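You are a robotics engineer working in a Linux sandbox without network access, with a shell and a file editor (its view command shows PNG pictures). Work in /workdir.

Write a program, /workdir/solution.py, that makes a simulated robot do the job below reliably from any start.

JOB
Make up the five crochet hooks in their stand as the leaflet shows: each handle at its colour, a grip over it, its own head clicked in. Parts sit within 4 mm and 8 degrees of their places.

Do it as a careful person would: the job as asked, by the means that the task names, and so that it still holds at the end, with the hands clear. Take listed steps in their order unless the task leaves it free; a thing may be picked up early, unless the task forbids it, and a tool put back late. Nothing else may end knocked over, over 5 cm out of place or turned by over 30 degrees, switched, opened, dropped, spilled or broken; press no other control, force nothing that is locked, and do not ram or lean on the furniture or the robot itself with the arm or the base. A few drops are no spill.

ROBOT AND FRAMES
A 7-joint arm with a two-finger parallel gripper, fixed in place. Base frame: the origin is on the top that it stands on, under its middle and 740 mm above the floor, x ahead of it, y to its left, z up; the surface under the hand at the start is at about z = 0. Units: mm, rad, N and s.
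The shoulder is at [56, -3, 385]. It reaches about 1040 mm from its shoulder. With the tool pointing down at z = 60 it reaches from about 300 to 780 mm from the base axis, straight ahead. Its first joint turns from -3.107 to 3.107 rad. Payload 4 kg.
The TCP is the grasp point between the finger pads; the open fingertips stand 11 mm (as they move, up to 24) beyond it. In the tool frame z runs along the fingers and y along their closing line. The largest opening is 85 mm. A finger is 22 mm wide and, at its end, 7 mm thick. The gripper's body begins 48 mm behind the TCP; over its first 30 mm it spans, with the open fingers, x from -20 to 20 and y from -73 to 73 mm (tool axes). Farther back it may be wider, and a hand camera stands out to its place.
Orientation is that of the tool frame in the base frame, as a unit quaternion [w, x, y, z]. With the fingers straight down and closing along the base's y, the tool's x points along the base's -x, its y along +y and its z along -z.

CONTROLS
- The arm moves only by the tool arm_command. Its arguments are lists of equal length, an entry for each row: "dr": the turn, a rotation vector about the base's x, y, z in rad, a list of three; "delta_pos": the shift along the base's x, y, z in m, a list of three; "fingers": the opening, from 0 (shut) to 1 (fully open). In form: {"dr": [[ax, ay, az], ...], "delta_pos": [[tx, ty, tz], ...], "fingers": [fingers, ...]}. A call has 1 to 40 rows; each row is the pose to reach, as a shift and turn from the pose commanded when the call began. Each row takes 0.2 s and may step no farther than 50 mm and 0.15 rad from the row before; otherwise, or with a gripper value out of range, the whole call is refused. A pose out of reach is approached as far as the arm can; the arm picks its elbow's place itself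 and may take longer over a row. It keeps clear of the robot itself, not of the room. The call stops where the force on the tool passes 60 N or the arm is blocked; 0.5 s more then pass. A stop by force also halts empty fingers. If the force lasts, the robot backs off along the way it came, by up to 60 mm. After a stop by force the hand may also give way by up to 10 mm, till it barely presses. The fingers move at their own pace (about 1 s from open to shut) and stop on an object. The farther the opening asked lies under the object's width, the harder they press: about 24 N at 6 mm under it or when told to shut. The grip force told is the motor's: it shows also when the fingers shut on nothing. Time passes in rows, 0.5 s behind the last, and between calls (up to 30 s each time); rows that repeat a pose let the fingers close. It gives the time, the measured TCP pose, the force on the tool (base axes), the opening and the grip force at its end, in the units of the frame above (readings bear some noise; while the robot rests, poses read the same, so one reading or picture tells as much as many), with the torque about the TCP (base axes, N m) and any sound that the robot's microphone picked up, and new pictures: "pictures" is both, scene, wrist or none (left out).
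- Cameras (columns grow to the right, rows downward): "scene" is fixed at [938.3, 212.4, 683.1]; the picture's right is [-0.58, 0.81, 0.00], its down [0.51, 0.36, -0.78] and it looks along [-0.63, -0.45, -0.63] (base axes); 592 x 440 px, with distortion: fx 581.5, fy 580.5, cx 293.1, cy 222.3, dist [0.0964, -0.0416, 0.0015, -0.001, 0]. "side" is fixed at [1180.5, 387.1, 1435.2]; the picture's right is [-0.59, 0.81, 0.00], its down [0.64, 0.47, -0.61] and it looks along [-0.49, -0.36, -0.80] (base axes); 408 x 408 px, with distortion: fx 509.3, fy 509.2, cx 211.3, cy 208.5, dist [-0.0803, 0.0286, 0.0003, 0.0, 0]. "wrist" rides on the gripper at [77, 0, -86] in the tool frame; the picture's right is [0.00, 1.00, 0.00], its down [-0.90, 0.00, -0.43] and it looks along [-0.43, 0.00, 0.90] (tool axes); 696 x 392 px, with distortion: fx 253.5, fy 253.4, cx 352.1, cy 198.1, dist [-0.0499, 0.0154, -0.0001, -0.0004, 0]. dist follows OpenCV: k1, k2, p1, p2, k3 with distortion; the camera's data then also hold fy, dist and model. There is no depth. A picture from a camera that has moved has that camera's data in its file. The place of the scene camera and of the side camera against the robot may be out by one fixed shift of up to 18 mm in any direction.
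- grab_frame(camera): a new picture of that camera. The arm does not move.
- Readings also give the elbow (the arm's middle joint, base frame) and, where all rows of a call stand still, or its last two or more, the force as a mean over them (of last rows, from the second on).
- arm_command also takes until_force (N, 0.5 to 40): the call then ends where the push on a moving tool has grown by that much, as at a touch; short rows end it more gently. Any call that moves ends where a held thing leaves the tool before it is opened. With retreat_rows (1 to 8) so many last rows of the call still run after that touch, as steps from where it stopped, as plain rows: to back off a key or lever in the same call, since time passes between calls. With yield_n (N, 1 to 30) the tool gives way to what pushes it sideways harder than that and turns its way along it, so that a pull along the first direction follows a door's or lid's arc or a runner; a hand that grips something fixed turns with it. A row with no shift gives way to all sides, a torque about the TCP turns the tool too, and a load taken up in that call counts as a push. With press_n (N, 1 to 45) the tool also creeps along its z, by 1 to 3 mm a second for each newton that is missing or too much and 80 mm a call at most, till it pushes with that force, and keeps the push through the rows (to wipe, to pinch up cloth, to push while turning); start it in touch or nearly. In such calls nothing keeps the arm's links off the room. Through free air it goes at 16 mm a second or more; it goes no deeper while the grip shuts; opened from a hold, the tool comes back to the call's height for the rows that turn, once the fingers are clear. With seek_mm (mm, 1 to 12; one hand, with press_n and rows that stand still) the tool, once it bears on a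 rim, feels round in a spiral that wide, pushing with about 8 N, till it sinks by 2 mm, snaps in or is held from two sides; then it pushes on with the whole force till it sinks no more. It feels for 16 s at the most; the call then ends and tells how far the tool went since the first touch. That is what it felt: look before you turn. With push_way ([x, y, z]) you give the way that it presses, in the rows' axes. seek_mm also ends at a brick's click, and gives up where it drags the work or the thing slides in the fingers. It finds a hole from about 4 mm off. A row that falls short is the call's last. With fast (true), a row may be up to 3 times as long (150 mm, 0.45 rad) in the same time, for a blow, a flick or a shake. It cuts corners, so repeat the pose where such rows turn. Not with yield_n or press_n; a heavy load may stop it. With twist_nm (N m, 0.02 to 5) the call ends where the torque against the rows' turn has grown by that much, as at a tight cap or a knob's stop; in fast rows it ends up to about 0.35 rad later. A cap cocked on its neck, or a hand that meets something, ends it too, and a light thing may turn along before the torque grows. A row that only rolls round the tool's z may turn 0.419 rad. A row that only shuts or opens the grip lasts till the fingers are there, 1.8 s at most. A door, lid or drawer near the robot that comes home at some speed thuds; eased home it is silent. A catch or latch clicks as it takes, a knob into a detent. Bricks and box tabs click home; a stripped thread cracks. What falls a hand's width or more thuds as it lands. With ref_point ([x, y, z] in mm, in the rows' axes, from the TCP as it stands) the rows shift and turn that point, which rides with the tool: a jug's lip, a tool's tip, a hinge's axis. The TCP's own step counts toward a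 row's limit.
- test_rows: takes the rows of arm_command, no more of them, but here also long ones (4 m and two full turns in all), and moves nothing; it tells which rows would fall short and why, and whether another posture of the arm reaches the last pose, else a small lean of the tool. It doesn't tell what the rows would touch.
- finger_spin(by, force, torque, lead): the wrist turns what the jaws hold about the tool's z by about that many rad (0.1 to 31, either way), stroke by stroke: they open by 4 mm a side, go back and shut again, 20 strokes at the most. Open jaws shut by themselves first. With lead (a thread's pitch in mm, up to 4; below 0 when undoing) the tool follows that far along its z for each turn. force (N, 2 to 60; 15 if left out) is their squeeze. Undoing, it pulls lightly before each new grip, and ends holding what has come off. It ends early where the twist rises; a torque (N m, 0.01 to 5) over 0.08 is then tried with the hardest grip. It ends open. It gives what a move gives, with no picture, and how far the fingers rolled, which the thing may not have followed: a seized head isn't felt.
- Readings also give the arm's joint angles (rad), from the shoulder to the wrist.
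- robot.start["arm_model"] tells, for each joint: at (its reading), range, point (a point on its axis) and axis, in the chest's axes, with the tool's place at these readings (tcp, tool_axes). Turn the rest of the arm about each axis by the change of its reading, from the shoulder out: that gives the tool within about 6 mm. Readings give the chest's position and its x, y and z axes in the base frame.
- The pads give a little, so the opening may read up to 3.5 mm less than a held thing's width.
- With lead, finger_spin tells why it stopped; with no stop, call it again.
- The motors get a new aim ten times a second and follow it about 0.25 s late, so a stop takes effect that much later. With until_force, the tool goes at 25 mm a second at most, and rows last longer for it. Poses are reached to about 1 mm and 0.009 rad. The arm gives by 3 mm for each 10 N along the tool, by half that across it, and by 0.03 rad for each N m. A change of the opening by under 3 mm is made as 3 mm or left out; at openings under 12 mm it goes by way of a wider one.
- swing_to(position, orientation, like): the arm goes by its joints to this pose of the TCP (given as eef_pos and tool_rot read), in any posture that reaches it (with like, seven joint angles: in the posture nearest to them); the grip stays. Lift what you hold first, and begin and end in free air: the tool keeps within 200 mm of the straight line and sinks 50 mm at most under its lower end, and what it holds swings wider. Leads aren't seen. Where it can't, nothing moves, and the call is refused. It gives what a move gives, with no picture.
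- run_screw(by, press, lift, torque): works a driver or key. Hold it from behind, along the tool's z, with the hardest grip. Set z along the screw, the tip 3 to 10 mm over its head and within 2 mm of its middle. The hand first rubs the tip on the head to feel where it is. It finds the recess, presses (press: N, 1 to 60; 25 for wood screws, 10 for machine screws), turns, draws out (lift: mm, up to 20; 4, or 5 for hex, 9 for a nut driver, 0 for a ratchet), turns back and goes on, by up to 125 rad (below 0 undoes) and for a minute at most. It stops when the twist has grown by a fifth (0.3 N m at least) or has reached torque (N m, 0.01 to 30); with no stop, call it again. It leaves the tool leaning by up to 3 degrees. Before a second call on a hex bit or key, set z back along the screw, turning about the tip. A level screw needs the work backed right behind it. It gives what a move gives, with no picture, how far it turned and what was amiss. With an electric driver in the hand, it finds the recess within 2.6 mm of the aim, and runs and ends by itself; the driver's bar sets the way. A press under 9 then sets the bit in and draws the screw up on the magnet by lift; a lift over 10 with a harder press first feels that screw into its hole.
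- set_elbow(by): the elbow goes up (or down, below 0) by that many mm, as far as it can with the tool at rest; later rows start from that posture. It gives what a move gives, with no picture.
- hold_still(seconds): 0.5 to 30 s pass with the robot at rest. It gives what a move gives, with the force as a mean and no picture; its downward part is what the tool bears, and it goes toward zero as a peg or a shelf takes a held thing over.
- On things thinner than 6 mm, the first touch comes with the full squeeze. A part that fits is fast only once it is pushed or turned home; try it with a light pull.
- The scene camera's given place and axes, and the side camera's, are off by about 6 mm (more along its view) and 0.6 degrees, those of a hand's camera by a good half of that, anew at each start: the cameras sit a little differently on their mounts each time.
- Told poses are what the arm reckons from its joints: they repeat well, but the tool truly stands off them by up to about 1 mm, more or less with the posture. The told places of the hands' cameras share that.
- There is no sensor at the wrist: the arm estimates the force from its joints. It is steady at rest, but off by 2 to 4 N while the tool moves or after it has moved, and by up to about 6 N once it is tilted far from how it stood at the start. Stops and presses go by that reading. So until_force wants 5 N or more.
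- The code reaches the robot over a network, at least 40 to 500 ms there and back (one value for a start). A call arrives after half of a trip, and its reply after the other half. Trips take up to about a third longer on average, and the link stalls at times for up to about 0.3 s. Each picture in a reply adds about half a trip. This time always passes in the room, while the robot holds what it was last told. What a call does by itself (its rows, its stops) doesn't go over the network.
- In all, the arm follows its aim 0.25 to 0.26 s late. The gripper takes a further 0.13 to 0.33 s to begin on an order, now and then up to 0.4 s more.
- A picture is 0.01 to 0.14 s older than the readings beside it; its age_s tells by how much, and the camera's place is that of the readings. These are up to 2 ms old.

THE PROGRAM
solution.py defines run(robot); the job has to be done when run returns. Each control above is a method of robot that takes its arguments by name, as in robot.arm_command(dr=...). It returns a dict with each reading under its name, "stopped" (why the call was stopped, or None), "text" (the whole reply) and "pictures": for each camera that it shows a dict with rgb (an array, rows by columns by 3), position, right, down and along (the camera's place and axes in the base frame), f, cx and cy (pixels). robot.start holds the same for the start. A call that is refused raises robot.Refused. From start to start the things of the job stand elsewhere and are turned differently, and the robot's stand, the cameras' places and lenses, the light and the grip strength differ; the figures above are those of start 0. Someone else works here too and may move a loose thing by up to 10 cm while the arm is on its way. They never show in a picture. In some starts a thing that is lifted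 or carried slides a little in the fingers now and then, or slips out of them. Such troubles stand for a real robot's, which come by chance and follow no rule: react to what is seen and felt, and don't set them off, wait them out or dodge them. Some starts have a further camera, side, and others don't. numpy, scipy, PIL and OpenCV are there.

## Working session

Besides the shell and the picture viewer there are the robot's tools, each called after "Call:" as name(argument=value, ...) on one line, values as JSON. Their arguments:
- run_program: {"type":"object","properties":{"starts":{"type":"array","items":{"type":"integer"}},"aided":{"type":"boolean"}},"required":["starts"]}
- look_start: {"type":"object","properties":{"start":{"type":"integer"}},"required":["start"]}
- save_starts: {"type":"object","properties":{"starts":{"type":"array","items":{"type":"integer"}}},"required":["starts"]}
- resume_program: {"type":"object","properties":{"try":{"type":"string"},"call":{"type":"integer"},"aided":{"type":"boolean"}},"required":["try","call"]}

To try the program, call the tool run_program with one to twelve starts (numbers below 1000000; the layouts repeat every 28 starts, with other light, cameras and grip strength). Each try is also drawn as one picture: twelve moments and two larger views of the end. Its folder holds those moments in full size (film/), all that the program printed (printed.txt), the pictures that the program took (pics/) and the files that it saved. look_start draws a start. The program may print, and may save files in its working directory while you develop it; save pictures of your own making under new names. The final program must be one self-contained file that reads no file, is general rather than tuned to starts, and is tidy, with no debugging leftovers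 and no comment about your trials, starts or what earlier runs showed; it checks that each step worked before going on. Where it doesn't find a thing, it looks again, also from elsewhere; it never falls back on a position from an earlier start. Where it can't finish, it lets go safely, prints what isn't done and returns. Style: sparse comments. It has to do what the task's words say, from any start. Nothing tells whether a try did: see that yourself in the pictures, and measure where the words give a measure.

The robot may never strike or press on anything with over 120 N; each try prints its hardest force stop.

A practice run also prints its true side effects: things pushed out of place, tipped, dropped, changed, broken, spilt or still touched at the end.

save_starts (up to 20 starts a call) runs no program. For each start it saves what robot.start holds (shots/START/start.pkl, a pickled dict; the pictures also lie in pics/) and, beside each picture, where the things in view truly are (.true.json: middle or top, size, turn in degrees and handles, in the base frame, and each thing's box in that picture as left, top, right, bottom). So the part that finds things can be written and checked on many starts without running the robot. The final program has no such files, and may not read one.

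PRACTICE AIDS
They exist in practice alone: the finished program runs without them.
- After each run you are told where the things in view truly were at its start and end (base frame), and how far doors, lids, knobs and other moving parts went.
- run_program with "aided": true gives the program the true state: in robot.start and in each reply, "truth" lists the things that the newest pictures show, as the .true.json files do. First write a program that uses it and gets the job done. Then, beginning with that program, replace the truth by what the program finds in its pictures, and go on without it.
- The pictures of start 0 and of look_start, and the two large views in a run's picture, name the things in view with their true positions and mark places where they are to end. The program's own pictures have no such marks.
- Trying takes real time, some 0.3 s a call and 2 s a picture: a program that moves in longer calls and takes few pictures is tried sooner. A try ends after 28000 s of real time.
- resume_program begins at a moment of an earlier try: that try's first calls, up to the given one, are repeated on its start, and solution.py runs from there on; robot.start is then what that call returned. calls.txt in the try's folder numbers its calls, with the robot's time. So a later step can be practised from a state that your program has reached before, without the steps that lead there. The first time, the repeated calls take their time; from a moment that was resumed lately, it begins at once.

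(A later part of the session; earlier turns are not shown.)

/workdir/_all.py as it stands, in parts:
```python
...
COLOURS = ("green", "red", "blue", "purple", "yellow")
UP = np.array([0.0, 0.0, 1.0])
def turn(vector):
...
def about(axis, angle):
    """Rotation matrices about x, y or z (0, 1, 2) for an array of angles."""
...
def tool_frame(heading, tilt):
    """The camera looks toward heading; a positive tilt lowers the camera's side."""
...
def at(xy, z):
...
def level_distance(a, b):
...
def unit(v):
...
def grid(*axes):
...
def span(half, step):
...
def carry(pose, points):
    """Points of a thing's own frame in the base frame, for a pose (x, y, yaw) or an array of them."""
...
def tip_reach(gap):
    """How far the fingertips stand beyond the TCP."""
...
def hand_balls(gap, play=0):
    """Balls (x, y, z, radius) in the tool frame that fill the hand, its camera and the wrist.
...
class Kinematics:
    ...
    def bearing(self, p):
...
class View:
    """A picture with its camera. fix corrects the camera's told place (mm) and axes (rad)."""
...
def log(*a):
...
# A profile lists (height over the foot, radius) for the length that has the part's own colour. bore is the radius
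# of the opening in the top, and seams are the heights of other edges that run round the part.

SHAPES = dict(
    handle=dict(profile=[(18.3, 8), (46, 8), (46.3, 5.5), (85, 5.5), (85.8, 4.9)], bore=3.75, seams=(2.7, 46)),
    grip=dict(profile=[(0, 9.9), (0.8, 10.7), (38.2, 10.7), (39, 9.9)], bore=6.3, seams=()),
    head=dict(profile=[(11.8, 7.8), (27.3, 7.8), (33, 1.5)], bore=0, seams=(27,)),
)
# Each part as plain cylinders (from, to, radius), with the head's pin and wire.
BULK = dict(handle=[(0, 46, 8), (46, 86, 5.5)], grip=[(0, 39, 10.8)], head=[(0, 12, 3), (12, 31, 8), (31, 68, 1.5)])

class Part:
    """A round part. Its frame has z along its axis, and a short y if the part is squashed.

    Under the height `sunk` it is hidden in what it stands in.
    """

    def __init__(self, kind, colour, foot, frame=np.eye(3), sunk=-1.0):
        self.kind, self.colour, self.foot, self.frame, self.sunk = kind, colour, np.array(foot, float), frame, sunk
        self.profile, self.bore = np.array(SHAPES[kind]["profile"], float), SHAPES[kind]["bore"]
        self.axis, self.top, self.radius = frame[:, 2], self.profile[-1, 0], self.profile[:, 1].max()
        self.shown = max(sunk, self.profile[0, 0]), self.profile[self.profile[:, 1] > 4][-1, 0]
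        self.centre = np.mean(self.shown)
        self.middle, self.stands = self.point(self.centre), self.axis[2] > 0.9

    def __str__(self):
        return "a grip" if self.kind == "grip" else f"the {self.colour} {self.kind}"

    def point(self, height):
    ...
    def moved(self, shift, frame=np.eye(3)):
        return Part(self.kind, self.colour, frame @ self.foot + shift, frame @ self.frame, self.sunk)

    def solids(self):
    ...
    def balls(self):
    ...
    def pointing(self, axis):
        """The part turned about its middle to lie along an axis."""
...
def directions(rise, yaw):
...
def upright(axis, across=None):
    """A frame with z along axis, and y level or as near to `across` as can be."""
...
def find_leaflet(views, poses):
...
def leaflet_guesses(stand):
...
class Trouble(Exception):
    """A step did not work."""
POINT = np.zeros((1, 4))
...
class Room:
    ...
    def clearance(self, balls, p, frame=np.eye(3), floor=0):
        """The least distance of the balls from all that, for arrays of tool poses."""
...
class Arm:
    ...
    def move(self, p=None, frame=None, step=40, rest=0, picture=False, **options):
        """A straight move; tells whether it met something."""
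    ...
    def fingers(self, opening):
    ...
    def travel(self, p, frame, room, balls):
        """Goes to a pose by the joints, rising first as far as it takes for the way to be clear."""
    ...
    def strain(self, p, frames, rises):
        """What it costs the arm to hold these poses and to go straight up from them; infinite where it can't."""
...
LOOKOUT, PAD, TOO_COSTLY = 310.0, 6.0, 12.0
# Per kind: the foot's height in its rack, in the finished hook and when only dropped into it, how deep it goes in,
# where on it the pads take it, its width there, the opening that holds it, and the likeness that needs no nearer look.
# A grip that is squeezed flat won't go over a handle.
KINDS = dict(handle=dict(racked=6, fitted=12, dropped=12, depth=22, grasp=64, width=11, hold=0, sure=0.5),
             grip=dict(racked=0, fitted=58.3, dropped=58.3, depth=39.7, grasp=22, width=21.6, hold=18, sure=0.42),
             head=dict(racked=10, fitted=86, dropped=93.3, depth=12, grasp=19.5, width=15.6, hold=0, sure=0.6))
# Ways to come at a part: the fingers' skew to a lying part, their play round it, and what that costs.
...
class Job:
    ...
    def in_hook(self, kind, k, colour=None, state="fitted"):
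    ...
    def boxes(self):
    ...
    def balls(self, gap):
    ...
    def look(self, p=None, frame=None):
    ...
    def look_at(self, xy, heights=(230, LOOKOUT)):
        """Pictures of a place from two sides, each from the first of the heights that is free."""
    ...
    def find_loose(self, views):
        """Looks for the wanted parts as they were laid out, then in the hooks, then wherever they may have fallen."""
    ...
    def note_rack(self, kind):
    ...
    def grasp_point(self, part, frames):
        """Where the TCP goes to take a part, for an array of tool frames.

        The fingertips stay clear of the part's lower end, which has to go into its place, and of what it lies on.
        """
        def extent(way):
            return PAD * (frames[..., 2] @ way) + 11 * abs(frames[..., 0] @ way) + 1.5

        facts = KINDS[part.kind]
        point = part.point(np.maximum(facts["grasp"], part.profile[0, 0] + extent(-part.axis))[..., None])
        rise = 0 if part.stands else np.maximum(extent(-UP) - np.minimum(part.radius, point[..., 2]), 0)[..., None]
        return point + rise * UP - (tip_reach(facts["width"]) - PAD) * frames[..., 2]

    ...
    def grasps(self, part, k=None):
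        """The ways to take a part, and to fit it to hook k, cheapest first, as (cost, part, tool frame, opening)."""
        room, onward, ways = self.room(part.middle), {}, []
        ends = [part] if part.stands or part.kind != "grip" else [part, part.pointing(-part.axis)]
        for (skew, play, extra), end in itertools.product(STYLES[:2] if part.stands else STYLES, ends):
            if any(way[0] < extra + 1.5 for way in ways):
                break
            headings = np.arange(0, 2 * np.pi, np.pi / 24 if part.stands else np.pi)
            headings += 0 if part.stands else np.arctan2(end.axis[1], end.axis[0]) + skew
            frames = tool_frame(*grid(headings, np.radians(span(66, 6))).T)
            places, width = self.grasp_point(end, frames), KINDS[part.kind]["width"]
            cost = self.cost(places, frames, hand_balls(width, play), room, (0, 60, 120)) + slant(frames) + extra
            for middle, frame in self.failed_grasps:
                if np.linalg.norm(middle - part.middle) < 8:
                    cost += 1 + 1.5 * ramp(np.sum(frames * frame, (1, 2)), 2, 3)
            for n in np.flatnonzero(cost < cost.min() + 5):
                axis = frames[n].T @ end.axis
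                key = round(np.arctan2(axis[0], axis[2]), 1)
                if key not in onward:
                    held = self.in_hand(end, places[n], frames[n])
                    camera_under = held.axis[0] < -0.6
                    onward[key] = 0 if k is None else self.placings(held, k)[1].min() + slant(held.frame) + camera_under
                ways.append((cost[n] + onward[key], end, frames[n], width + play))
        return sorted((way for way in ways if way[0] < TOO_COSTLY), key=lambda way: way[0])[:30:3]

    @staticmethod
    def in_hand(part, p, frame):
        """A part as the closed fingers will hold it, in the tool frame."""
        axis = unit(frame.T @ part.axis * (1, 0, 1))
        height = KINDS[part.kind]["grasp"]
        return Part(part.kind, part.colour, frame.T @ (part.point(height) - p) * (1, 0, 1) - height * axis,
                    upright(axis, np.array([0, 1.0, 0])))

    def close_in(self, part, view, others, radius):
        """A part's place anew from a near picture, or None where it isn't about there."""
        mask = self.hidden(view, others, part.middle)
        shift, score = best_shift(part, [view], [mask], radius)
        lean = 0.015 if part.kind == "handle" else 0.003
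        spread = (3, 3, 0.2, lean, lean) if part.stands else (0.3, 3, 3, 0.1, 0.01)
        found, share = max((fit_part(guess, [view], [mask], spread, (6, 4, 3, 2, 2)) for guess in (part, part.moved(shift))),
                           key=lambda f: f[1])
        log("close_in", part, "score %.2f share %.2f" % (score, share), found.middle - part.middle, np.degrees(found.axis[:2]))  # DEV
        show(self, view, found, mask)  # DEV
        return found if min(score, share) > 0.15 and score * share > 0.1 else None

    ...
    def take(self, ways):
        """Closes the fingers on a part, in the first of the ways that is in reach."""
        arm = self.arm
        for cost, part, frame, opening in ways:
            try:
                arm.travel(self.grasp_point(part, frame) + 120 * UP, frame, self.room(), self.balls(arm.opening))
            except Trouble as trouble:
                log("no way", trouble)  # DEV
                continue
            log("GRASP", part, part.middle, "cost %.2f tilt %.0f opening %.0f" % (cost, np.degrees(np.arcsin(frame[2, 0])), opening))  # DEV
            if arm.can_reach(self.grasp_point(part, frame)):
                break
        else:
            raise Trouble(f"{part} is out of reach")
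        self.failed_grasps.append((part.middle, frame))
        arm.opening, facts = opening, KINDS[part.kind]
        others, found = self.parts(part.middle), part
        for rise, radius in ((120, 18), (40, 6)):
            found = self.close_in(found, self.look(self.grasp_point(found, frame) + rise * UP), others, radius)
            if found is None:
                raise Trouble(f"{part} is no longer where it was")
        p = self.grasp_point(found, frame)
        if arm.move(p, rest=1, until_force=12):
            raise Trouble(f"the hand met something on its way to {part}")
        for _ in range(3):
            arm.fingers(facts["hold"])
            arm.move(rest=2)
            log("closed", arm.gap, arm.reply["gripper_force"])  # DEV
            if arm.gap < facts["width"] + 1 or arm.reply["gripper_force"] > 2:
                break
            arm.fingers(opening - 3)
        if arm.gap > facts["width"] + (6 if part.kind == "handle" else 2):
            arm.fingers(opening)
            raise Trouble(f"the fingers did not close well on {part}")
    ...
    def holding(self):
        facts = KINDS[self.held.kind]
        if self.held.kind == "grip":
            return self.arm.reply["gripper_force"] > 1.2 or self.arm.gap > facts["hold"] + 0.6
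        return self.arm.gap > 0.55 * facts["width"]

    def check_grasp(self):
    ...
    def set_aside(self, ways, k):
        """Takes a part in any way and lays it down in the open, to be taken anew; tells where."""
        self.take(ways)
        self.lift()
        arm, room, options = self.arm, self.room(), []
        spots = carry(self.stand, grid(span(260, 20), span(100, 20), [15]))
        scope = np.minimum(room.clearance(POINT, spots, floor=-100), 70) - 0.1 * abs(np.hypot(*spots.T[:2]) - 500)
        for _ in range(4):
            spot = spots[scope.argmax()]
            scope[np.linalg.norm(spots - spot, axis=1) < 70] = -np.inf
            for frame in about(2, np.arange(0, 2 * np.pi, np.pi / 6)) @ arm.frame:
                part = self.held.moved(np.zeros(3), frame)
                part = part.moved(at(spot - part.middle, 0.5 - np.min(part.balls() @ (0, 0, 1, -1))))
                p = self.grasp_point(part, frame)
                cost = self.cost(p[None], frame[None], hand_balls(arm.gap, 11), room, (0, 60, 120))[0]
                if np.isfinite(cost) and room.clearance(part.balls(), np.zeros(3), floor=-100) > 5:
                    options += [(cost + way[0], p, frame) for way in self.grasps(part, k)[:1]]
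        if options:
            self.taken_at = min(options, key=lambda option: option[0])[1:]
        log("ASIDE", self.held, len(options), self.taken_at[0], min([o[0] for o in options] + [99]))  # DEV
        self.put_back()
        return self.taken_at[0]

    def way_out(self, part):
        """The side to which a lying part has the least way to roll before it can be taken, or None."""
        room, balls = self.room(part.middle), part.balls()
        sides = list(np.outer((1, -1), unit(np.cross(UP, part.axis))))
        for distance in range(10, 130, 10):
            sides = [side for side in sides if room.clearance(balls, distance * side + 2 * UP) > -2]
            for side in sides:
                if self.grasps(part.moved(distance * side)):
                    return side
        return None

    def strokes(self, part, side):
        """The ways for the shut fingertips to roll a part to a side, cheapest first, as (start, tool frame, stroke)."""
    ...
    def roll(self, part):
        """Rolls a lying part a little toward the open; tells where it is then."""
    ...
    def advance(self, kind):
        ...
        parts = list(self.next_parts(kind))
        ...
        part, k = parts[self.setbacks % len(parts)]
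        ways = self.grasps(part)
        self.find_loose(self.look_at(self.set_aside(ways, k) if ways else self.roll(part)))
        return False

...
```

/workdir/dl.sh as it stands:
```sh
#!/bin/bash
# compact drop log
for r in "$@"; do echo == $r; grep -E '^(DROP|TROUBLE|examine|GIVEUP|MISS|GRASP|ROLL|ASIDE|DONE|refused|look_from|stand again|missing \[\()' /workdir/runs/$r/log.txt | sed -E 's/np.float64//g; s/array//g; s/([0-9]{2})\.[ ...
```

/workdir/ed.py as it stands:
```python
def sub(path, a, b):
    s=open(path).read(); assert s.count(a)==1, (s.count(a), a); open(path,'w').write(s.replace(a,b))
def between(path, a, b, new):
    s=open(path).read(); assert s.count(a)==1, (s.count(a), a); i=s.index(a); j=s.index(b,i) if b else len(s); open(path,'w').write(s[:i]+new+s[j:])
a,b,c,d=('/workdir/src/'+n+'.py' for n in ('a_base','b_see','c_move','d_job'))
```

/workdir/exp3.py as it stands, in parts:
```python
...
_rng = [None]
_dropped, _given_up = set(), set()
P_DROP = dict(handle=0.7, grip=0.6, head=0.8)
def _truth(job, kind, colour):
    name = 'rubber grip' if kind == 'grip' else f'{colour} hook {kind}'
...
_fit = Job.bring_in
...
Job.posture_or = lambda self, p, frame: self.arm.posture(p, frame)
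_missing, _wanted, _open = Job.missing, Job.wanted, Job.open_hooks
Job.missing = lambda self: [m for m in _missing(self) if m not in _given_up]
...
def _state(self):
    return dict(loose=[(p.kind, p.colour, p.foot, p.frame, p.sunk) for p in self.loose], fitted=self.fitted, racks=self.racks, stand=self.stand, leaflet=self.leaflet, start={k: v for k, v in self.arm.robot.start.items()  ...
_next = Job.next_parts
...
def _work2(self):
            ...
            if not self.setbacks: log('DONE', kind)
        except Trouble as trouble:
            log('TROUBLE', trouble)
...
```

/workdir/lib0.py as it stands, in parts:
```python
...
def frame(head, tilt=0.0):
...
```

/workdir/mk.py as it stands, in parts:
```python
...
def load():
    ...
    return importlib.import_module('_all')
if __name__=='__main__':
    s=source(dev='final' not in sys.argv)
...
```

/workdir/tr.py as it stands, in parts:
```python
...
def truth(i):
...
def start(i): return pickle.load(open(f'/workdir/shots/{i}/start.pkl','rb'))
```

```bash
cd /workdir; cp -r src src_bak_023; grep -n '"width"\]\|"grasp"\]' src/*.py | cut -c1-150; cat tr.py; python3 - <<'EOF'
import tr
T=tr.truth(27); print({t['name'] for t in T}); print([t for t in T if 'head' in t['name']][0])
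EOF
```

```text
src/d_job.py:312:        point = part.point(np.maximum(facts["grasp"], part.profile[0, 0] + extent(-part.axis))[..., None])
src/d_job.py:314:        return point + rise * UP - (tip_reach(facts["width"]) - PAD) * frames[..., 2]
src/d_job.py:320:        balls = hand_balls(KINDS[held.kind]["width"], 10)
src/d_job.py:333:            places, width = self.grasp_point(end, frames), KINDS[part.kind]["width"]
src/d_job.py:352:        height = KINDS[part.kind]["grasp"]
src/d_job.py:403:            if arm.gap < facts["width"] + 1 or arm.reply["gripper_force"] > 2:
src/d_job.py:406:        if arm.gap > facts["width"] + (6 if part.kind == "handle" else 2):
src/d_job.py:422:        return self.arm.gap > 0.55 * facts["width"]
src/d_job.py:583:        self.arm.fingers(KINDS[self.held.kind]["width"] + 11)
import json,pickle,numpy as np
def truth(i):
    T={}
    for c in ['scene','wrist','side']:
        try: d=json.load(open(f'/workdir/shots/{i}/pics/000_{c}.true.json'))
        except: continue
        for t in d['things']: T[(t['name'],tuple(t['centre']))]=t
    return list(T.values())
def start(i): return pickle.load(open(f'/workdir/shots/{i}/start.pkl','rb'))
{'hook stand', 'purple hook handle', 'green hook head', 'red hook head', 'yellow hook handle', 'purple hook head', 'rubber grip', 'blue hook handle', 'green hook handle', 'yellow hook head', 'blue hook head', 'red hook handle'}
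{'name': 'green hook head', 'centre': [240.0, -175.0, 44.0], 'size': [16.0, 16.0, 68.0], 'yaw': -180.0, 'tilt': 0, 'foot_top_z': [10.0, 78.0], 'box': [204, 239, 212, 253]}
```

```bash
cd /workdir; cat > /tmp/e1.py <<'EOF'
from ed import *
sub(b,'''# of the opening in the top, and seams are the heights of other edges that run round the part.
''','''# of the opening in the top, and seams are the heights of other edges that run round the part. grasps are the heights
# at which it can be taken; only the first leaves it ready to be fitted.
''')
between(b,'SHAPES = dict(','# Each part as plain','''SHAPES = dict(
    handle=dict(profile=[(18.3, 8), (46, 8), (46.3, 5.5), (85, 5.5), (85.8, 4.9)], bore=3.75, seams=(2.7, 46),
                grasps=(64, 34, 16, 2, 84)),
    grip=dict(profile=[(0, 9.9), (0.8, 10.7), (38.2, 10.7), (39, 9.9)], bore=6.3, seams=(), grasps=(22, 37)),
    head=dict(profile=[(11.8, 7.8), (27.3, 7.8), (33, 1.5)], bore=0, seams=(27,), grasps=(19.5, 31, 8, 52)),
)
''')
sub(b,'''    Under the height `sunk` it is hidden in what it stands in.
    """

    def __init__(self, kind, colour, foot, frame=np.eye(3), sunk=-1.0):
''','''    Under the height `sunk` it is hidden in what it stands in. `grasp` numbers the place by which it is taken.
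    """

    def __init__(self, kind, colour, foot, frame=np.eye(3), sunk=-1.0, grasp=0):
''')
sub(b,'''self.axis[2] > 0.9

    def __str__''','''self.axis[2] > 0.9
        self.grasp, self.grasp_height = grasp, SHAPES[kind]["grasps"][grasp]
        self.width = 2 * max(radius for low, high, radius in BULK[kind] if low - 9 < self.grasp_height < high + 9)

    def __str__''')
sub(b,'frame @ self.foot + shift, frame @ self.frame, self.sunk)\n','''frame @ self.foot + shift, frame @ self.frame, self.sunk, self.grasp)

    def taken_by(self, grasp):
        return Part(self.kind, self.colour, self.foot, self.frame, self.sunk, grasp)
''')
sub(d,'''# where on it the pads take it, its width there, the opening that holds it, and the likeness that needs no nearer look.
''','''# the opening that holds it, and the likeness that needs no nearer look.
''')
sub(d,'grasp=64, width=11, ','');sub(d,'grasp=22, width=21.6, ','');sub(d,'grasp=19.5, width=15.6, ','')
sub(d,'''        facts = KINDS[part.kind]
        point = part.point(np.maximum(facts["grasp"], part.profile[0, 0] + extent(-part.axis))[..., None])
''','''        lowest = -np.inf if part.grasp else part.profile[0, 0]
        point = part.point(np.maximum(part.grasp_height, lowest + extent(-part.axis))[..., None])
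''')
sub(d,'tip_reach(facts["width"]) - PAD','tip_reach(part.width) - PAD')
sub(d,'hand_balls(KINDS[held.kind]["width"], 10)','hand_balls(held.width, 10)')
sub(d,'''            places, width = self.grasp_point(end, frames), KINDS[part.kind]["width"]
            cost = self.cost(places, frames, hand_balls(width, play)''','''            places = self.grasp_point(end, frames)
            cost = self.cost(places, frames, hand_balls(part.width, play)''')
sub(d,'frames[n], width + play))','frames[n], part.width + play))')
sub(d,'[part, part.pointing(-part.axis)]\n        for (skew','[part, part.pointing(-part.axis).taken_by(part.grasp)]\n        for (skew')
between(d,'''        axis = unit(frame.T @ part.axis * (1, 0, 1))''','    def close_in','''        axis = unit(frame.T @ part.axis * (1, 0, 1))
        foot = frame.T @ (part.point(part.grasp_height) - p) * (1, 0, 1) - part.grasp_height * axis
        return Part(part.kind, part.colour, foot, upright(axis, np.array([0, 1.0, 0])), grasp=part.grasp)

''')
sub(d,'''    @staticmethod
    def in_hand''','''    def any_grasps(self, part):
        """The ways to take a part by any place, cheapest first."""
        ways = []
        for grasp in range(1 if part.stands else len(SHAPES[part.kind]["grasps"])):
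            ways += [(cost + 0.3 * grasp, *rest) for cost, *rest in self.grasps(part.taken_by(grasp))]
        return sorted(ways, key=lambda way: way[0])

    @staticmethod
    def in_hand''')
sub(d,'''        arm.opening, facts = opening, KINDS[part.kind]
''','''        arm.opening = opening
''')
sub(d,'arm.fingers(facts["hold"])','arm.fingers(KINDS[part.kind]["hold"])')
sub(d,'arm.gap < facts["width"] + 1 or','arm.gap < part.width + 1 or')
sub(d,'arm.gap > facts["width"] + (6','arm.gap > part.width + (6')
sub(d,'''        facts = KINDS[self.held.kind]
        if self.held.kind == "grip":
            return self.arm.reply["gripper_force"] > 1.2 or self.arm.gap > facts["hold"] + 0.6
        return self.arm.gap > 0.55 * facts["width"]
''','''        if self.held.kind == "grip":
            return self.arm.reply["gripper_force"] > 1.2 or self.arm.gap > KINDS["grip"]["hold"] + 0.6
        return self.arm.gap > self.held.width - 5
''')
sub(d,'self.arm.fingers(KINDS[self.held.kind]["width"] + 11)','self.arm.fingers(self.held.width + 11)')
sub(d,'options += [(cost + way[0], p, frame) for way in self.grasps(part, k)[:1]]','options += [(cost + way[0], p, frame) for way in self.grasps(part.taken_by(0), k)[:1]]')
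sub(d,'''                if self.grasps(part.moved(distance * side)):''','''                if self.any_grasps(part.moved(distance * side)):''')
sub(d,'        ways = self.grasps(part)\n','        ways = self.any_grasps(part)\n')
EOF
python3 /tmp/e1.py; sed -i 's/KINDS\[kind\]\[.width.\]/self.held.width/' exp3.py
cat > mc.py <<'EOF'
"""coverage of fallen poses: mc.py N seed"""
import mk,numpy as np,tr,types,sys,pickle,collections,time,os
A=mk.load(); A.log=lambda *a:None
LF=pickle.load(open('leaf.pkl','rb')) if os.path.exists('leaf.pkl') else {}
def job(i,kind,done):
    S=tr.start(i); T=tr.truth(i); j=A.Job(types.SimpleNamespace(start=S))
    st=[t for t in T if t['name']=='hook stand'][0]; j.stand=np.r_[st['centre'][:2],np.radians(st['yaw'])]
    if i not in LF:
        LF[i]=A.find_leaflet([A.View(p,gap=85 if n=='wrist' else None) for n,p in S['pictures'].items()],A.leaflet_guesses(j.stand))[0]; pickle.dump(LF,open('leaf.pkl','wb'))
    j.leaflet=LF[i]
    for t in T:
        w=t['name'].split()
        if w[-1]!='stand': j.loose.append(A.Part(w[-1],w[0] if w[-1]!='grip' else 'black',A.at(t['centre'],A.KINDS[w[-1]]['racked'])))
    for k in A.KINDS: j.note_rack(k)
    ks=list(A.KINDS); n=ks.index(kind)
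    for k in ks[:n]: j.fitted|={(k,m) for m in range(5)}
    j.loose=[p for p in j.loose if p.kind not in ks[:n]]
    mine=[p for p in j.loose if p.kind==kind]
    order=list(done); out=None
    for q,m in enumerate(order):
        p=[p for p in mine if p.colour in('black',A.COLOURS[m]) and p in j.loose][0]; j.loose.remove(p)
        if q<len(order)-1: j.fitted.add((kind,m))
    return j,p,m
def case(seed):
    rng=np.random.default_rng(seed); i=int(rng.integers(28)); kind=rng.choice(list(A.KINDS))
    try: j,p,k=job(i,kind,rng.permutation(5)[:rng.integers(1,6)])
    except IndexError: return None
    room=j.room(); goal=j.in_hook(kind,k).foot
    for _ in range(200):
        xy=p.foot+rng.uniform(0,1.05)*(goal-p.foot)+rng.normal(0,35,3); yaw=rng.uniform(0,6.28)
        z=0
        for cx,cy,a,hu,hv,top in j.boxes():
            if (abs((xy-(cx,cy,0))@A.about(2,a))[:2]<(hu,hv)).all(): z=top
        if z and rng.random()<0.7: continue
        f=A.Part(kind,p.colour,(0,0,0)).pointing(A.directions(0,yaw)); f=f.moved(A.at(xy,z+f.radius+0.2)-f.middle)
        if room.clearance(f.balls(),np.zeros(3))>=-0.3: break
    if z==0 and rng.random()<0.6:
        side=np.cross(A.UP,f.axis)
        for d in range(0,90):
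            if room.clearance(f.balls(),side)<-0.3:
                for _ in range(60):
                    g=[f.pointing(A.turn(s*A.UP)@f.axis).moved(e*side) for s in(0.03,-0.03) for e in (0.6,)]
                    g=[h for h in g if room.clearance(h.balls(),np.zeros(3))>=-0.3]
                    if not g or rng.random()<0.02: break
                    f=g[0]; side=A.unit(np.cross(A.UP,f.axis))
                break
            f=f.moved(side)
    j.loose.append(f); return j,f,k,z,i
def judge(j,f,k):
    if j.grasps(f,k): return 'direct'
    w=j.any_grasps(f)
    if w: return 'aside%d'%w[0][1].grasp
    return free(j,f)
def free(j,f):
    side=j.way_out(f)
    if side is not None and j.strokes(f,side): return 'roll'
    return 'STUCK'
if __name__=='__main__':
    C=collections.Counter(); bad=[]
    for s in range(int(sys.argv[2]),int(sys.argv[2])+int(sys.argv[1])):
        c=case(s)
        if c is None: continue
        j,f,k,z,i=c; r=judge(j,f,k); C[f.kind,z,r]+=1
        if r=='STUCK': bad.append(s)
    for key in sorted({k[:2] for k in C}): print(str(key[0]),int(key[1]),{k[2]:v for k,v in sorted(C.items()) if k[:2]==key})
    print(bad)
EOF
export OMP_NUM_THREADS=1 OPENBLAS_NUM_THREADS=1; time python3 mc.py 12 0
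```

```text
grip 0 {'direct': 4}
handle 0 {'direct': 2, 'roll': 2}
head 0 {'aside2': 1, 'direct': 2, 'roll': 1}
[]
real	0m22.106s
user	0m16.339s
sys	0m6.285s
```

```bash
cd /workdir; export OMP_NUM_THREADS=1 OPENBLAS_NUM_THREADS=1; python3 -c "
import mc
for i in range(28):
    try: mc.job(i,'handle',[0])
    except Exception as e: print(i,e)"; (python3 mc.py 200 100 > /tmp/m1 & sleep 3; python3 mc.py 200 300 > /tmp/m2; wait); cat /tmp/m1 /tmp/m2
```

```text
grip 0 {'STUCK': 3, 'aside1': 8, 'direct': 41, 'roll': 14}
grip 34 {'direct': 3}
handle 0 {'STUCK': 2, 'aside0': 1, 'aside1': 1, 'aside2': 5, 'aside3': 5, 'aside4': 1, 'direct': 13, 'roll': 5}
handle 22 {'aside2': 1, 'direct': 10}
handle 34 {'aside1': 1, 'aside2': 1, 'direct': 5}
head 0 {'aside0': 1, 'aside2': 3, 'aside3': 6, 'direct': 37, 'roll': 19}
head 22 {'aside0': 1, 'aside3': 1, 'direct': 2}
head 34 {'aside2': 2, 'aside3': 3, 'direct': 4, 'roll': 1}
[152, 165, 213, 241, 286]
grip 0 {'STUCK': 1, 'aside1': 8, 'direct': 43, 'roll': 8}
grip 34 {'direct': 3}
handle 0 {'aside0': 1, 'aside1': 2, 'aside2': 1, 'aside3': 3, 'direct': 30, 'roll': 10}
handle 22 {'direct': 8}
handle 34 {'aside2': 1, 'direct': 13}
head 0 {'aside0': 1, 'aside2': 5, 'aside3': 11, 'direct': 29, 'roll': 12}
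head 22 {'direct': 4}
head 34 {'aside2': 1, 'aside3': 1, 'direct': 4}
[342]
```

```bash
cd /workdir; cat exp4.py; python3 mk.py
```

```text
# own faults: every head is let go low over the open top, then taken lying; truth is logged while it is pushed
_done = set()
def _tr(job, k):
    job.arm.move(picture=True)
    c = COLOURS[k]; hole = job.in_hook('handle', k).foot
    log('T', [(t['name'][-4:], t['centre'], t['tilt'], t['yaw']) for t in job.arm.reply.get('truth') or [] if t['name'] in (c + ' hook head', c + ' hook handle') or (t['name'] == 'rubber grip' and level_distance(t['centre'], hole) < 12)], job.arm.here, job.arm.reply['force'], job.arm.heard)
_fit = Job.bring_in
def _fit2(self, k):
    arm = self.arm
    self._k = k
    if self.held.kind == 'head' and k not in _done:
        _done.add(k)
        room = self.room()
        spots = carry(self.stand, grid(span(300, 20), span(300, 20), [15]))
        scope = np.minimum(room.clearance(POINT, spots, floor=-100), 110) - 0.1 * abs(np.hypot(*spots.T[:2]) - 500)
        spot = spots[scope.argmax()]
        for h in np.roll([1.57, -1.57, 1.2, -1.2, 1.9, -1.9], k):
            frame = tool_frame(arm.model.bearing(spot) + h, 0.4)
            try:
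                arm.travel(at(spot, 150), frame, room, self.balls(arm.gap)); break
            except Trouble: pass
        arm.move(at(spot, 45))
        arm.fingers(30); self.held = None
        arm.move(at(spot, 150))
        raise Trouble('laid down')
    return _fit(self, k)
Job.bring_in = _fit2
_push = Job.push
def _push2(self, p, force):
    r = _push(self, p, force)
    if self.held and self.held.kind == 'head':
        _tr(self, self._k)
    return r
Job.push = _push2
_next = Job.next_parts
def _next2(self, kind):
    parts = list(_next(self, kind))
    return [(p, k) for p, k in parts if not p.stands] or parts
Job.next_parts = _next2
```

Call:
run_program(starts=[55])

```text
start 55: the program ran to its end; ended at 817 s after 357 calls; force stops 0; side effects: none; picture: runs/024_start55/film.png
truly, at the start (base frame, mm): hook stand middle [403.0, -294.0, 17.0], turned -165.0 degrees; green hook handle middle [457.0, -78.0, 49.0], turned -177.0 degrees; rubber grip middle [597.0, -185.0, 20.0], turned 165.0 degrees; red hook handle middle [358.0, -84.0, 49.0], turned -177.0 degrees; rubber grip middle [613.0, -272.0, 20.0], turned -33.0 degrees; blue hook handle middle [557.0, -73.0, 49.0], turned -177.0 degrees; rubber grip middle [189.0, -387.0, 20.0], turned 29.0 degrees; purple hook handle middle [408.0, -81.0, 49.0], turned -177.0 degrees; rubber grip middle [133.0, -332.0, 20.0], turned -152.0 degrees; yellow hook handle middle [507.0, -76.0, 49.0], turned -177.0 degrees; rubber grip middle [65.0, -183.0, 20.0], turned 163.0 degrees; green hook head middle [240.0, -175.0, 44.0], turned -180.0 degrees; red hook head middle [390.0, -174.0, 44.0], turned -180.0 degrees; blue hook head middle [190.0, -175.0, 44.0], turned -180.0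 degrees; purple hook head middle [340.0, -175.0, 44.0], turned -180.0 degrees; yellow hook head middle [290.0, -175.0, 44.0], turned -180.0 degrees
truly, at the end (base frame, mm): hook stand middle [403.0, -294.0, 17.0], turned -165.0 degrees; green hook handle middle [503.0, -267.0, 55.0], turned 176.0 degrees; rubber grip middle [503.0, -267.0, 78.0], turned 163.0 degrees; red hook handle middle [453.0, -280.0, 55.0], turned -156.0 degrees; rubber grip middle [453.0, -281.0, 78.0], turned -88.0 degrees; blue hook handle middle [402.0, -294.0, 55.0], turned -177.0 degrees; rubber grip middle [303.0, -321.0, 78.0], turned 68.0 degrees; purple hook handle middle [352.0, -307.0, 55.0], turned -169.0 degrees; rubber grip middle [352.0, -307.0, 78.0], turned -121.0 degrees; yellow hook handle middle [302.0, -321.0, 55.0], turned 169.0 degrees; rubber grip middle [402.0, -293.0, 78.0], turned 178.0 degrees; green hook head middle [504.0, -268.0, 120.0], turned -165.0 degrees; red hook head middle [453.0, -280.0, 120.0], turned -180.0 degrees; blue hook head middle [403.0, -294.0, 120.0], turned 158.0 degrees; purple hook head middle [352.0, -307.0, 120.0], turned -180.0 degrees; yellow hook head middle [302.0, -321.0, 120.0], turned 120.0 degrees
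```

```bash
cd /workdir; bash dl.sh 024_start55 | cut -c1-400; python3 - <<'EOF'
s=open('exp3.py').read()
head=s[:s.index('_fit = Job.bring_in')].replace("P_DROP = dict(handle=0.7, grip=0.6, head=0.8)","P_DROP = dict(handle=0.7, grip=0.6, head=0.8)\n_stage = {}")
tail=s[s.index('_missing, _wanted, _open'):]
mid='''_fit = Job.bring_in
class Again(Exception): pass
def _tight(job, k):
    rng, room, held = _rng[0], job.room(), job.held
    goal, boxes = job.in_hook(held.kind, k).foot, job.boxes()
    for _ in range(400):
        cx, cy, a, hu, hv, top = boxes[rng.integers(len(boxes))]
        on = rng.random() < 0.04
        u, side = rng.uniform(-hu - 20, hu + 20), rng.choice([-1, 1])
        yaw = a + (rng.normal(0, 0.15) if rng.random() < 0.6 else rng.uniform(0, 3.14)) + np.pi * rng.integers(2)
        f = Part(held.kind, held.colour, (0, 0, 0)).pointing(directions(0, yaw))
        for v in ([side * rng.uniform(0, 26)] if on else side * np.arange(hv, hv + 70, 1.5)):
            g = f.moved(carry((cx, cy, a), [(u, v, on * top + f.radius + 0.3)])[0] - f.middle)
            if room.clearance(g.balls(), np.zeros(3)) > -0.2: break
        else: continue
        if level_distance(g.middle, goal) > 260 or (on and abs(u) > hu - 20): continue
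        for way in (0, np.pi):
            frame = about(2, way + np.arctan2(g.axis[1], g.axis[0]) - np.arctan2(*(job.arm.frame @ held.axis)[1::-1])) @ job.arm.frame
            if (frame @ held.axis) @ g.axis < 0 and held.kind != 'grip': continue
            for rise in range(1, 42, 4):
                p = g.middle + rise * UP - frame @ held.middle
                if np.isfinite(job.arm.strain(p[None], frame[None], (0, 120))[0]) and room.clearance(hand_balls(held.width, 5), p, frame) > 2.5:
                    job.loose.append(g); direct = job.grasps(g, k); job.loose.pop()
                    if not direct: return p, frame, g
                    break
def _fit2(self, k):
    arm, rng, kind = self.arm, _rng[0], self.held.kind
    key = (kind, k if kind != 'grip' else len(self.fitted))
    stage = _stage.setdefault(key, 0 if rng.random() < P_DROP[kind] else 2)
    if stage == 0:
        _stage[key] = 1
        room = self.room()
        spots = carry(self.stand, grid(span(300, 20), span(300, 20), [15]))
        scope = np.minimum(room.clearance(POINT, spots, floor=-100), 130) - 0.1 * abs(np.hypot(*spots.T[:2]) - 500) - 0.05 * np.hypot(*(spots - at(self.stand, 0)).T[:2])
        spot = spots[scope.argmax()]
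        for h in np.roll([1.57, -1.57, 1.2, -1.2, 1.9, -1.9], k):
            frame = tool_frame(arm.model.bearing(spot) + h, 0) @ about(1, 0.75 if kind == 'grip' else 0.45) @ self.held.frame.T
            frame = tool_frame(arm.model.bearing(spot) + h, 0) @ about(0, np.pi) @ about(2, np.pi) @ about(1, 0.85 if kind == 'grip' else 0.45) @ self.held.frame.T
            try:
                arm.travel(at(spot, 170), frame, room, self.balls(arm.gap)); break
            except Trouble: pass
        arm.move(at(spot, 1 - room.clearance(self.balls(arm.gap), at(spot, -100), arm.frame) - 100 + 3), until_force=10)
        arm.fingers(self.held.width + 14); self.held = None
        arm.move(at(spot, 150))
        self.failed_grasps.pop()
        self.find_loose(self.look_at(spot))
        raise Again()
    if stage == 1:
        _stage[key] = 2
        t = abs((arm.frame @ self.held.axis)[2]) < 0.3 and _tight(self, k)
        if t:
            p, frame, g = t
            arm.travel(p + 120 * UP, frame, self.room(), self.balls(arm.gap))
            arm.move(p, until_force=10)
            log('DROP', self.held, g.middle.round(), 'from %.0f' % (self.held.moved(p, frame).middle[2]))
            arm.fingers(self.held.width + 5); self.held = None
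            arm.move(p + 120 * UP); self.failed_grasps.pop()
            raise Trouble('laid')
    return _fit(self, k)
Job.bring_in = _fit2
'''
tail=tail.replace("        except Trouble as trouble:","        except Again:\n            pass\n        except Trouble as trouble:")
open('exp5.py','w').write(head+mid+tail)
EOF
python3 - <<'EOF'
from ed import *
sub('/workdir/exp5.py',"            frame = tool_frame(arm.model.bearing(spot) + h, 0) @ about(1, 0.75 if kind == 'grip' else 0.45) @ self.held.frame.T\n","")
sub('/workdir/exp5.py',"tool_frame(arm.model.bearing(spot) + h, 0) @ about(0, np.pi) @ about(2, np.pi) @ about(1, 0.85 if kind == 'grip' else 0.45) @ self.held.frame.T","tool_frame(arm.model.bearing(spot) + h, -0.85 if kind == 'grip' else -0.5) @ about(1, np.arctan2(self.held.axis[0], -self.held.axis[2]) * 0.7)")
sub(d,'''log("GRASP", part, part.middle, "cost %.2f tilt %.0f opening %.0f" % (cost,''','''log("GRASP", part, part.grasp or "", part.middle, "cost %.2f tilt %.0f opening %.0f" % (cost,''')
EOF
python3 - <<'EOF'
import mk,numpy as np
A=mk.load()
for t0 in (0.3,-0.3):
    fr=A.tool_frame(0,t0); ax=fr.T@A.UP
    f=A.tool_frame(1,-0.5)@A.about(1,np.arctan2(ax[0],-ax[2])*0.7); print(np.degrees(np.arccos((f@ax)[2])), np.degrees(np.arcsin(f[2,0])))
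EOF
python3 mk.py exp5.py
```

```text
== 024_start55
TROUBLE a grip is no longer where it was;GRASP a grip [618 -352 19] cost 0.09 tilt -0 o 38;GRASP a grip [188 -387 19] cost 0.50 tilt -6 o 38;GRASP a grip [132 -332 19] cost 0.69 tilt -12 o 38;GRASP a grip [63 -183 19] cost 2.14 tilt -30 o 38;GRASP red head [389 -174 29] cost 1.27 tilt -6 o 32;GRASP purple head [339 -174 29] cost 1.32 tilt -12 o 32;GRASP yellow head [289 -174 29] cost 1.68 tilt -18
33.80450991271857 16.615776058793866
23.491269600363736 40.68000345428843
```

Call:
run_program(starts=[27,2], aided=true)

```text
start 27: the program crashed; ended at 342 s after 112 calls; force stops 0; side effects: none; picture: runs/025_start27/film.png
truly, at the start (base frame, mm): hook stand middle [403.0, -294.0, 17.0], turned -165.0 degrees; green hook handle middle [457.0, -78.0, 49.0], turned -177.0 degrees; rubber grip middle [597.0, -185.0, 20.0], turned 165.0 degrees; red hook handle middle [358.0, -84.0, 49.0], turned -177.0 degrees; rubber grip middle [613.0, -272.0, 20.0], turned -33.0 degrees; blue hook handle middle [557.0, -73.0, 49.0], turned -177.0 degrees; rubber grip middle [189.0, -387.0, 20.0], turned 29.0 degrees; purple hook handle middle [408.0, -81.0, 49.0], turned -177.0 degrees; rubber grip middle [133.0, -332.0, 20.0], turned -152.0 degrees; yellow hook handle middle [507.0, -76.0, 49.0], turned -177.0 degrees; rubber grip middle [65.0, -183.0, 20.0], turned 163.0 degrees; green hook head middle [240.0, -175.0, 44.0], turned -180.0 degrees; red hook head middle [390.0, -174.0, 44.0], turned -180.0 degrees; blue hook head middle [190.0, -175.0, 44.0], turned -180.0 degrees; purple hook head middle [340.0, -175.0, 44.0], turned -180.0 degrees; yellow hook head middle [290.0, -175.0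, 44.0], turned -180.0 degrees
truly, at the end (base frame, mm): hook stand middle [403.0, -294.0, 17.0], turned -165.0 degrees; green hook handle middle [457.0, -78.0, 49.0], turned -177.0 degrees; rubber grip middle [597.0, -185.0, 20.0], turned 165.0 degrees; red hook handle middle [358.0, -84.0, 49.0], turned -177.0 degrees; rubber grip middle [613.0, -272.0, 20.0], turned -33.0 degrees; blue hook handle middle [402.0, -294.0, 55.0], turned -177.0 degrees; rubber grip middle [189.0, -387.0, 20.0], turned 29.0 degrees; purple hook handle middle [408.0, -81.0, 49.0], turned -177.0 degrees; rubber grip middle [133.0, -332.0, 20.0], turned -152.0 degrees; yellow hook handle middle [590.0, -131.0, 8.0], turned 113.0 degrees; rubber grip middle [65.0, -183.0, 20.0], turned 163.0 degrees; green hook head middle [240.0, -175.0, 44.0], turned -180.0 degrees; red hook head middle [390.0, -174.0, 44.0], turned -180.0 degrees; blue hook head middle [190.0, -175.0, 44.0], turned -180.0 degrees; purple hook head middle [340.0, -175.0, 44.0], turned -180.0 degrees; yellow hook head middle [290.0, -175.0, 44.0], turned -180.0 degrees
Traceback (most recent call last):
  File "solution.py", line 1685, in run
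    job.work()
    ~~~~~~~~^^
  File "solution.py", line 1797, in _work2
    self.setbacks = 0 if self.advance(kind) else self.setbacks + 1
                         ~~~~~~~~~~~~^^^^^^
  File "solution.py", line 1661, in advance
    self.find_loose(self.look_at(self.set_aside(ways, k) if ways else self.roll(part)))
    ~~~~~~~~~~~~~~~^^^^^^^^^^^^^^^^^^^^^^^^^^^^^^^^^^^^^^^^^^^^^^^^^^^^^^^^^^^^^^^^^^^^
  File "solution.py", line 1216, in find_loose
    found = self.search(kind, colour, views, count, [KINDS[kind]["racked"]], True)[:count]
            ~~~~~~~~~~~^^^^^^^^^^^^^^^^^^^^^^^^^^^^^^^^^^^^^^^^^^^^^^^^^^^^^^^^^^^
  File "solution.py", line 1175, in search
    for guess in candidates(part, places[(free > 3) & (free < height + 16)], axes, views, masks, count + 4)]
                 ~~~~~~~~~~^^^^^^^^^^^^^^^^^^^^^^^^^^^^^^^^^^^^^^^^^^^^^^^^^^^^^^^^^^^^^^^^^^^^^^^^^^^^^^^^
  File "solution.py", line 740, in candidates
    feet = middles - part.centre * axes
           ~~~~~~~~^~~~~~~~~~~~~~~~~~~~
ValueError: operands could not be broadcast together with shapes (0,47860,3) (0,3)

start 2: the program ran to its end; ended at 4315 s after 1315 calls; force stops 0; side effects: none; picture: runs/025_start2/film.png
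truly, at the start (base frame, mm): hook stand middle [125.0, -490.0, 17.0], turned 129.0 degrees; green hook handle middle [363.0, -487.0, 49.0], turned 147.0 degrees; rubber grip middle [196.0, -704.0, 20.0], turned 86.0 degrees; red hook handle middle [279.0, -433.0, 49.0], turned 147.0 degrees; rubber grip middle [233.0, -632.0, 20.0], turned -20.0 degrees; blue hook handle middle [447.0, -542.0, 49.0], turned 147.0 degrees; rubber grip middle [20.0, -338.0, 20.0], turned -161.0 degrees; purple hook handle middle [321.0, -460.0, 49.0], turned 147.0 degrees; rubber grip middle [-28.0, -281.0, 20.0], turned 102.0 degrees; yellow hook handle middle [405.0, -514.0, 49.0], turned 147.0 degrees; rubber grip middle [-69.0, -342.0, 20.0], turned 90.0 degrees; green hook head middle [67.0, -258.0, 44.0], turned 139.0 degrees; red hook head middle [181.0, -356.0, 44.0], turned 139.0 degrees; blue hook head middle [29.0, -226.0, 44.0], turned 139.0 degrees; purple hook head middle [143.0, -323.0, 44.0], turned 139.0 degrees; yellow hook head middle [105.0, -291.0, 44.0], turned 139.0 degrees
truly, at the end (base frame, mm): hook stand middle [125.0, -490.0, 17.0], turned 129.0 degrees; green hook handle middle [190.0, -571.0, 55.0], turned -67.0 degrees; rubber grip middle [190.0, -571.0, 78.0], turned 87.0 degrees; red hook handle middle [158.0, -530.0, 55.0], turned -100.0 degrees; rubber grip middle [146.0, -282.0, 10.0], turned 48.0 degrees; blue hook handle middle [125.0, -490.0, 55.0], turned 20.0 degrees; rubber grip middle [387.0, -336.0, 10.0], turned -60.0 degrees; purple hook handle middle [331.0, -594.0, 8.0], turned -129.0 degrees; rubber grip middle [158.0, -529.0, 78.0], turned 156.0 degrees; yellow hook handle middle [60.0, -409.0, 55.0], turned 109.0 degrees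; rubber grip middle [125.0, -490.0, 78.0], turned 128.0 degrees; green hook head middle [190.0, -571.0, 120.0], turned 32.0 degrees; red hook head middle [158.0, -530.0, 120.0], turned -35.0 degrees; blue hook head middle [125.0, -490.0, 120.0], turned 90.0 degrees; purple hook head middle [141.0, -326.0, 44.0], turned 138.0 degrees; yellow hook head middle [103.0, -293.0, 44.0], turned 137.0 degrees
```

```bash
cd /workdir; f(){ sed -E 's/ q \[.*//; s/np.float64//g; s/ +/ /g; s/; the commanded.*one//' | cut -c1-170; }; tail -12 runs/025_start27/log.txt | f; bash dl.sh 025_start2 | sed 's/TROUBLE laid;//' | cut -c1-900
```

```text
look_from the arm finds no way there
look_from the arm finds no way there
look_from the arm finds no way there
look_from the arm finds no way there
look_from the arm finds no way there
look_from the arm finds no way there
look_from the arm finds no way there
look_from the arm finds no way there
look_from the arm finds no way there
look_from the arm finds no way there
look_from the arm finds no way there
look_from the arm finds no way there
== 025_start2
;DROP blue handle [20. -432. 8.] from 37;examine blue handle 0.52 0.52 [20 -433 8.] [0.63 -0.78 0.];GRASP blue handle 3 [20 -433 8.] cost 2.27 tilt -6 o 32;ASIDE blue handle 42 [-33 -453 27] 4.500493266674634;examine blue handle 0.75 0.75 [-3.99 -489 7.99] [0.63 -0.77 -0.];GRASP blue handle [-3.99 -489 7.99] cost 3.74 tilt -36 o 27;TROUBLE blue handle does not show in its place;GRASP green handle [363 -487 58] cost 0.07 tilt -0 o 27;examine green handle 0.72 0.72 [400 -317 8.] [0.77 0.64 -0.];GRASP green handle [400 -317 8.] cost 3.83 tilt -42 o 27
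DROP green handle [168. -403. 8.] from 25;examine green handle 0.75 0.75 [169 -403 8.] [0.99 0.14 -0.];GRASP green handle 1 [169 -403 8.] cost 2.02 tilt -0 o 32;ASIDE green handle 41 [-26 -461 26] 4.573226707157532;examine green handle 0.75 0.75 [-15 -475 7.99] [0.62 -0.79 -0.];GRASP green handle [-15 -475 7.99] cost 3.72 tilt -42 o 27;DONE handle;TROUBLE purple handle is no longer where it was;examine purple handle 0.69 0.69 [344 -263 8.] [-0.78 -0.63 -0.];GRASP purple handle [344 -263 8.] cost 4.20 tilt -36 o 27
DROP purple handle [90. -532. 8.] from 25;examine purple handle 0.67 0.67 [86 -533 8.] [-0.77 0.64 0.];GRASP purple handle 4 [86 -533 8.] cost 6.74 tilt -6 o 18;ASIDE purple handle 27 [302 -560 27] 4.747844357339936;examine purple handle 0.78 0.78 [327 -585 7.99] [-0.77 0.64 0.];GRASP purple handle [327 -585 7.99] cost 4.28 tilt 54 o 27;TROUBLE arm finds no way there;examine purple handle 0.74 0.74 [329 -584 7.98] [-0.78 0.63 0.];examine yellow handle 0.84 0.84 [405 -514 56] [-0. 0. 1.];GRASP purple handle [329 -584 7.98] cost 5.70 tilt -12 o 27;TROUBLE arm finds no way there;examine purple handle 0.78 0.78 [327 -586 7.98] [-0.78 0.63 0.];examine yellow handle 0.87 0.87 [405 -514 55] [-0. -0. 1.];GRASP purple handle [327 -586 7.98] cost 7.79 tilt 54 o 27;TROUBLE arm finds no way there;examine purple handle 0.81 0.81 [324 -588 7.99] [-0.78 0.63 0.];examine yellow handle 0.87 0.87 [405 -51
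DROP red handle [157. -288. 8.] from 45;examine red handle 0.68 0.68 [162 -291 8.01] [0.77 -0.64 -0.];ROLL red handle [162 -291 8.01] [0.64 0.77 -0.] 4 [(([3.78, 4.51, 0.83]), (-16))];examine red handle 0.67 0.67 [164 -287 7.99] [0.76 -0.65 0.];ROLL red handle [164 -287 7.99] [0.65 0.76 -0.] 10 [(([3.81, 4.48, 0.83]), (-16))];examine red handle 0.76 0.76 [166 -284 8.] [0.76 -0.65 0.];ROLL red handle [166 -284 8.] [0.65 0.76 -0.] 16 [(([7.59, 8.99, 1.66]), (-16))];examine red handle 0.75 0.75 [170 -280 7.99] [0.76 -0.65 0.];GRASP red handle [170 -280 7.99] cost 9.46 tilt -18 o 18;DONE handle
DROP yellow handle [132. -266. 8.] from 25;examine yellow handle 0.65 0.65 [142 -274 8.01] [0.74 -0.67 0.];ROLL yellow handle [142 -274 8.01] [0.67 0.74 -0.] 4 [(([3.93, 4.38, 0.83]), (-16))];examine yellow handle 0.62 0.62 [144 -273 8.01] [0.75 -0.67 0.];ROLL yellow handle [144 -273 8.01] [0.67 0.75 -0.] 8 [(([3.92, 4.39, 0.83]), (-16))];examine yellow handle 0.54 0.54 [146 -270 8.01] [0.75 -0.66 -0.];ROLL yellow handle [146 -270 8.01] [0.66 0.75 -0.] 14 [(([3.9 , 4.4 , 0.83]), (-16))];examine yellow handle 0.58 0.58 [148. -268 8.] [0.75 -0.67 0.];ROLL yellow handle [148. -268 8.] [0.67 0.75 -0.] 20 [(([7.85, 8.77, 1.66]), (-16))];examine yellow handle 0.61 0.61 [152 -263 8.] [0.74 -0.67 0.];GRASP yellow handle [152 -263 8.] cost 9.68 tilt -36 o 18;TROUBLE yellow handle does not show in its place;GRASP a grip [233 -632 19] cost 0.12 tilt -0 o 38;examine a grip 0.53 0.53 [389 -342 10] [0
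DROP a grip [154. -282. 11.] from 28;GIVEUP grip 4 [('a grip', [-28, -281, 19], [0.0, -0.0, 1.0]), ('a grip', [-69, -342, 19], [0.0, 0.0, 1.0]), (';GRASP a grip [196 -703 19] cost 0.43 tilt 6 o 38;DONE grip
DROP red head [121. -352. 8.] from 25;examine red head 0.58 0.58 [101 -339 7.8] [-0.84 0.54 -0.];ROLL red head [101 -339 7.8] [-0.54 -0.84 0.] 36 [(([-6.37, -10, -1.25]), (-12))];examine red head 0.65 0.65 [98 -344 7.8] [-0.84 0.54 0.];GRASP red head 3 [98 -344 7.8] cost 6.92 tilt -18 o 10;ASIDE red head 33 [-50 -445 28] 4.892194136758433;examine red head 0.73 0.73 [-28 -459 7.8] [-0.84 0.54 0.];GRASP red head [-28 -459 7.8] cost 4.18 tilt -42 o 32;DONE head;examine green head 0.61 0.61 [174 -283 7.8] [0.62 0.78 -0.];GRASP green head [174 -283 7.8] cost 5.52 tilt 54 o 32;refused [524 -153 113] [-0.34 0.68 -0.03 2.19 -1.35 -0.44 -0.54] [-0.41 0.73 -0.03 2.01 -0.64 0.15 -1.21]
DROP green head [259. -388. 8.] from 25;examine green head 0.72 0.72 [272 -381 7.8] [0.87 0.5 -0.];GRASP green head [272 -381 7.8] cost 5.58 tilt -42 o 38;      3 MISS head 0;TROUBLE green head has not clicked in;examine green head 0.80 0.80 [224 -649 7.8] [-0.61 -0.79 0.];GRASP green head [224 -649 7.8] cost 4.55 tilt -6 o 32;DONE head
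DROP blue head [96. -525. 8.] from 37;examine blue head 0.69 0.69 [68 -511 7.8] [-0.48 0.88 0.];ROLL blue head [68 -511 7.8] [-0.88 -0.48 0.] 90 [(([-30, -16, -6.17]), (20))];examine blue head 0.55 0.55 [52 -518 5.94] [0.36 -0.01 0.93];GRASP blue head [52 -518 5.94] cost 1.10 tilt -0 o 32;TROUBLE fingers did not close well on blue head;examine blue head 0.64 0.64 [56 -512 7.8] [-0.3 0.95 0.];GRASP blue head 2 [56 -512 7.8] cost 3.26 tilt -18 o 32;ASIDE blue head 26 [-15 -472 28] 5.047937051050919;examine blue head 0.72 0.72 [-27 -461 7.8] [-0.72 0.69 -0.];GRASP blue head [-27 -461 7.8] cost 4.43 tilt -42 o 32;DONE head;
```

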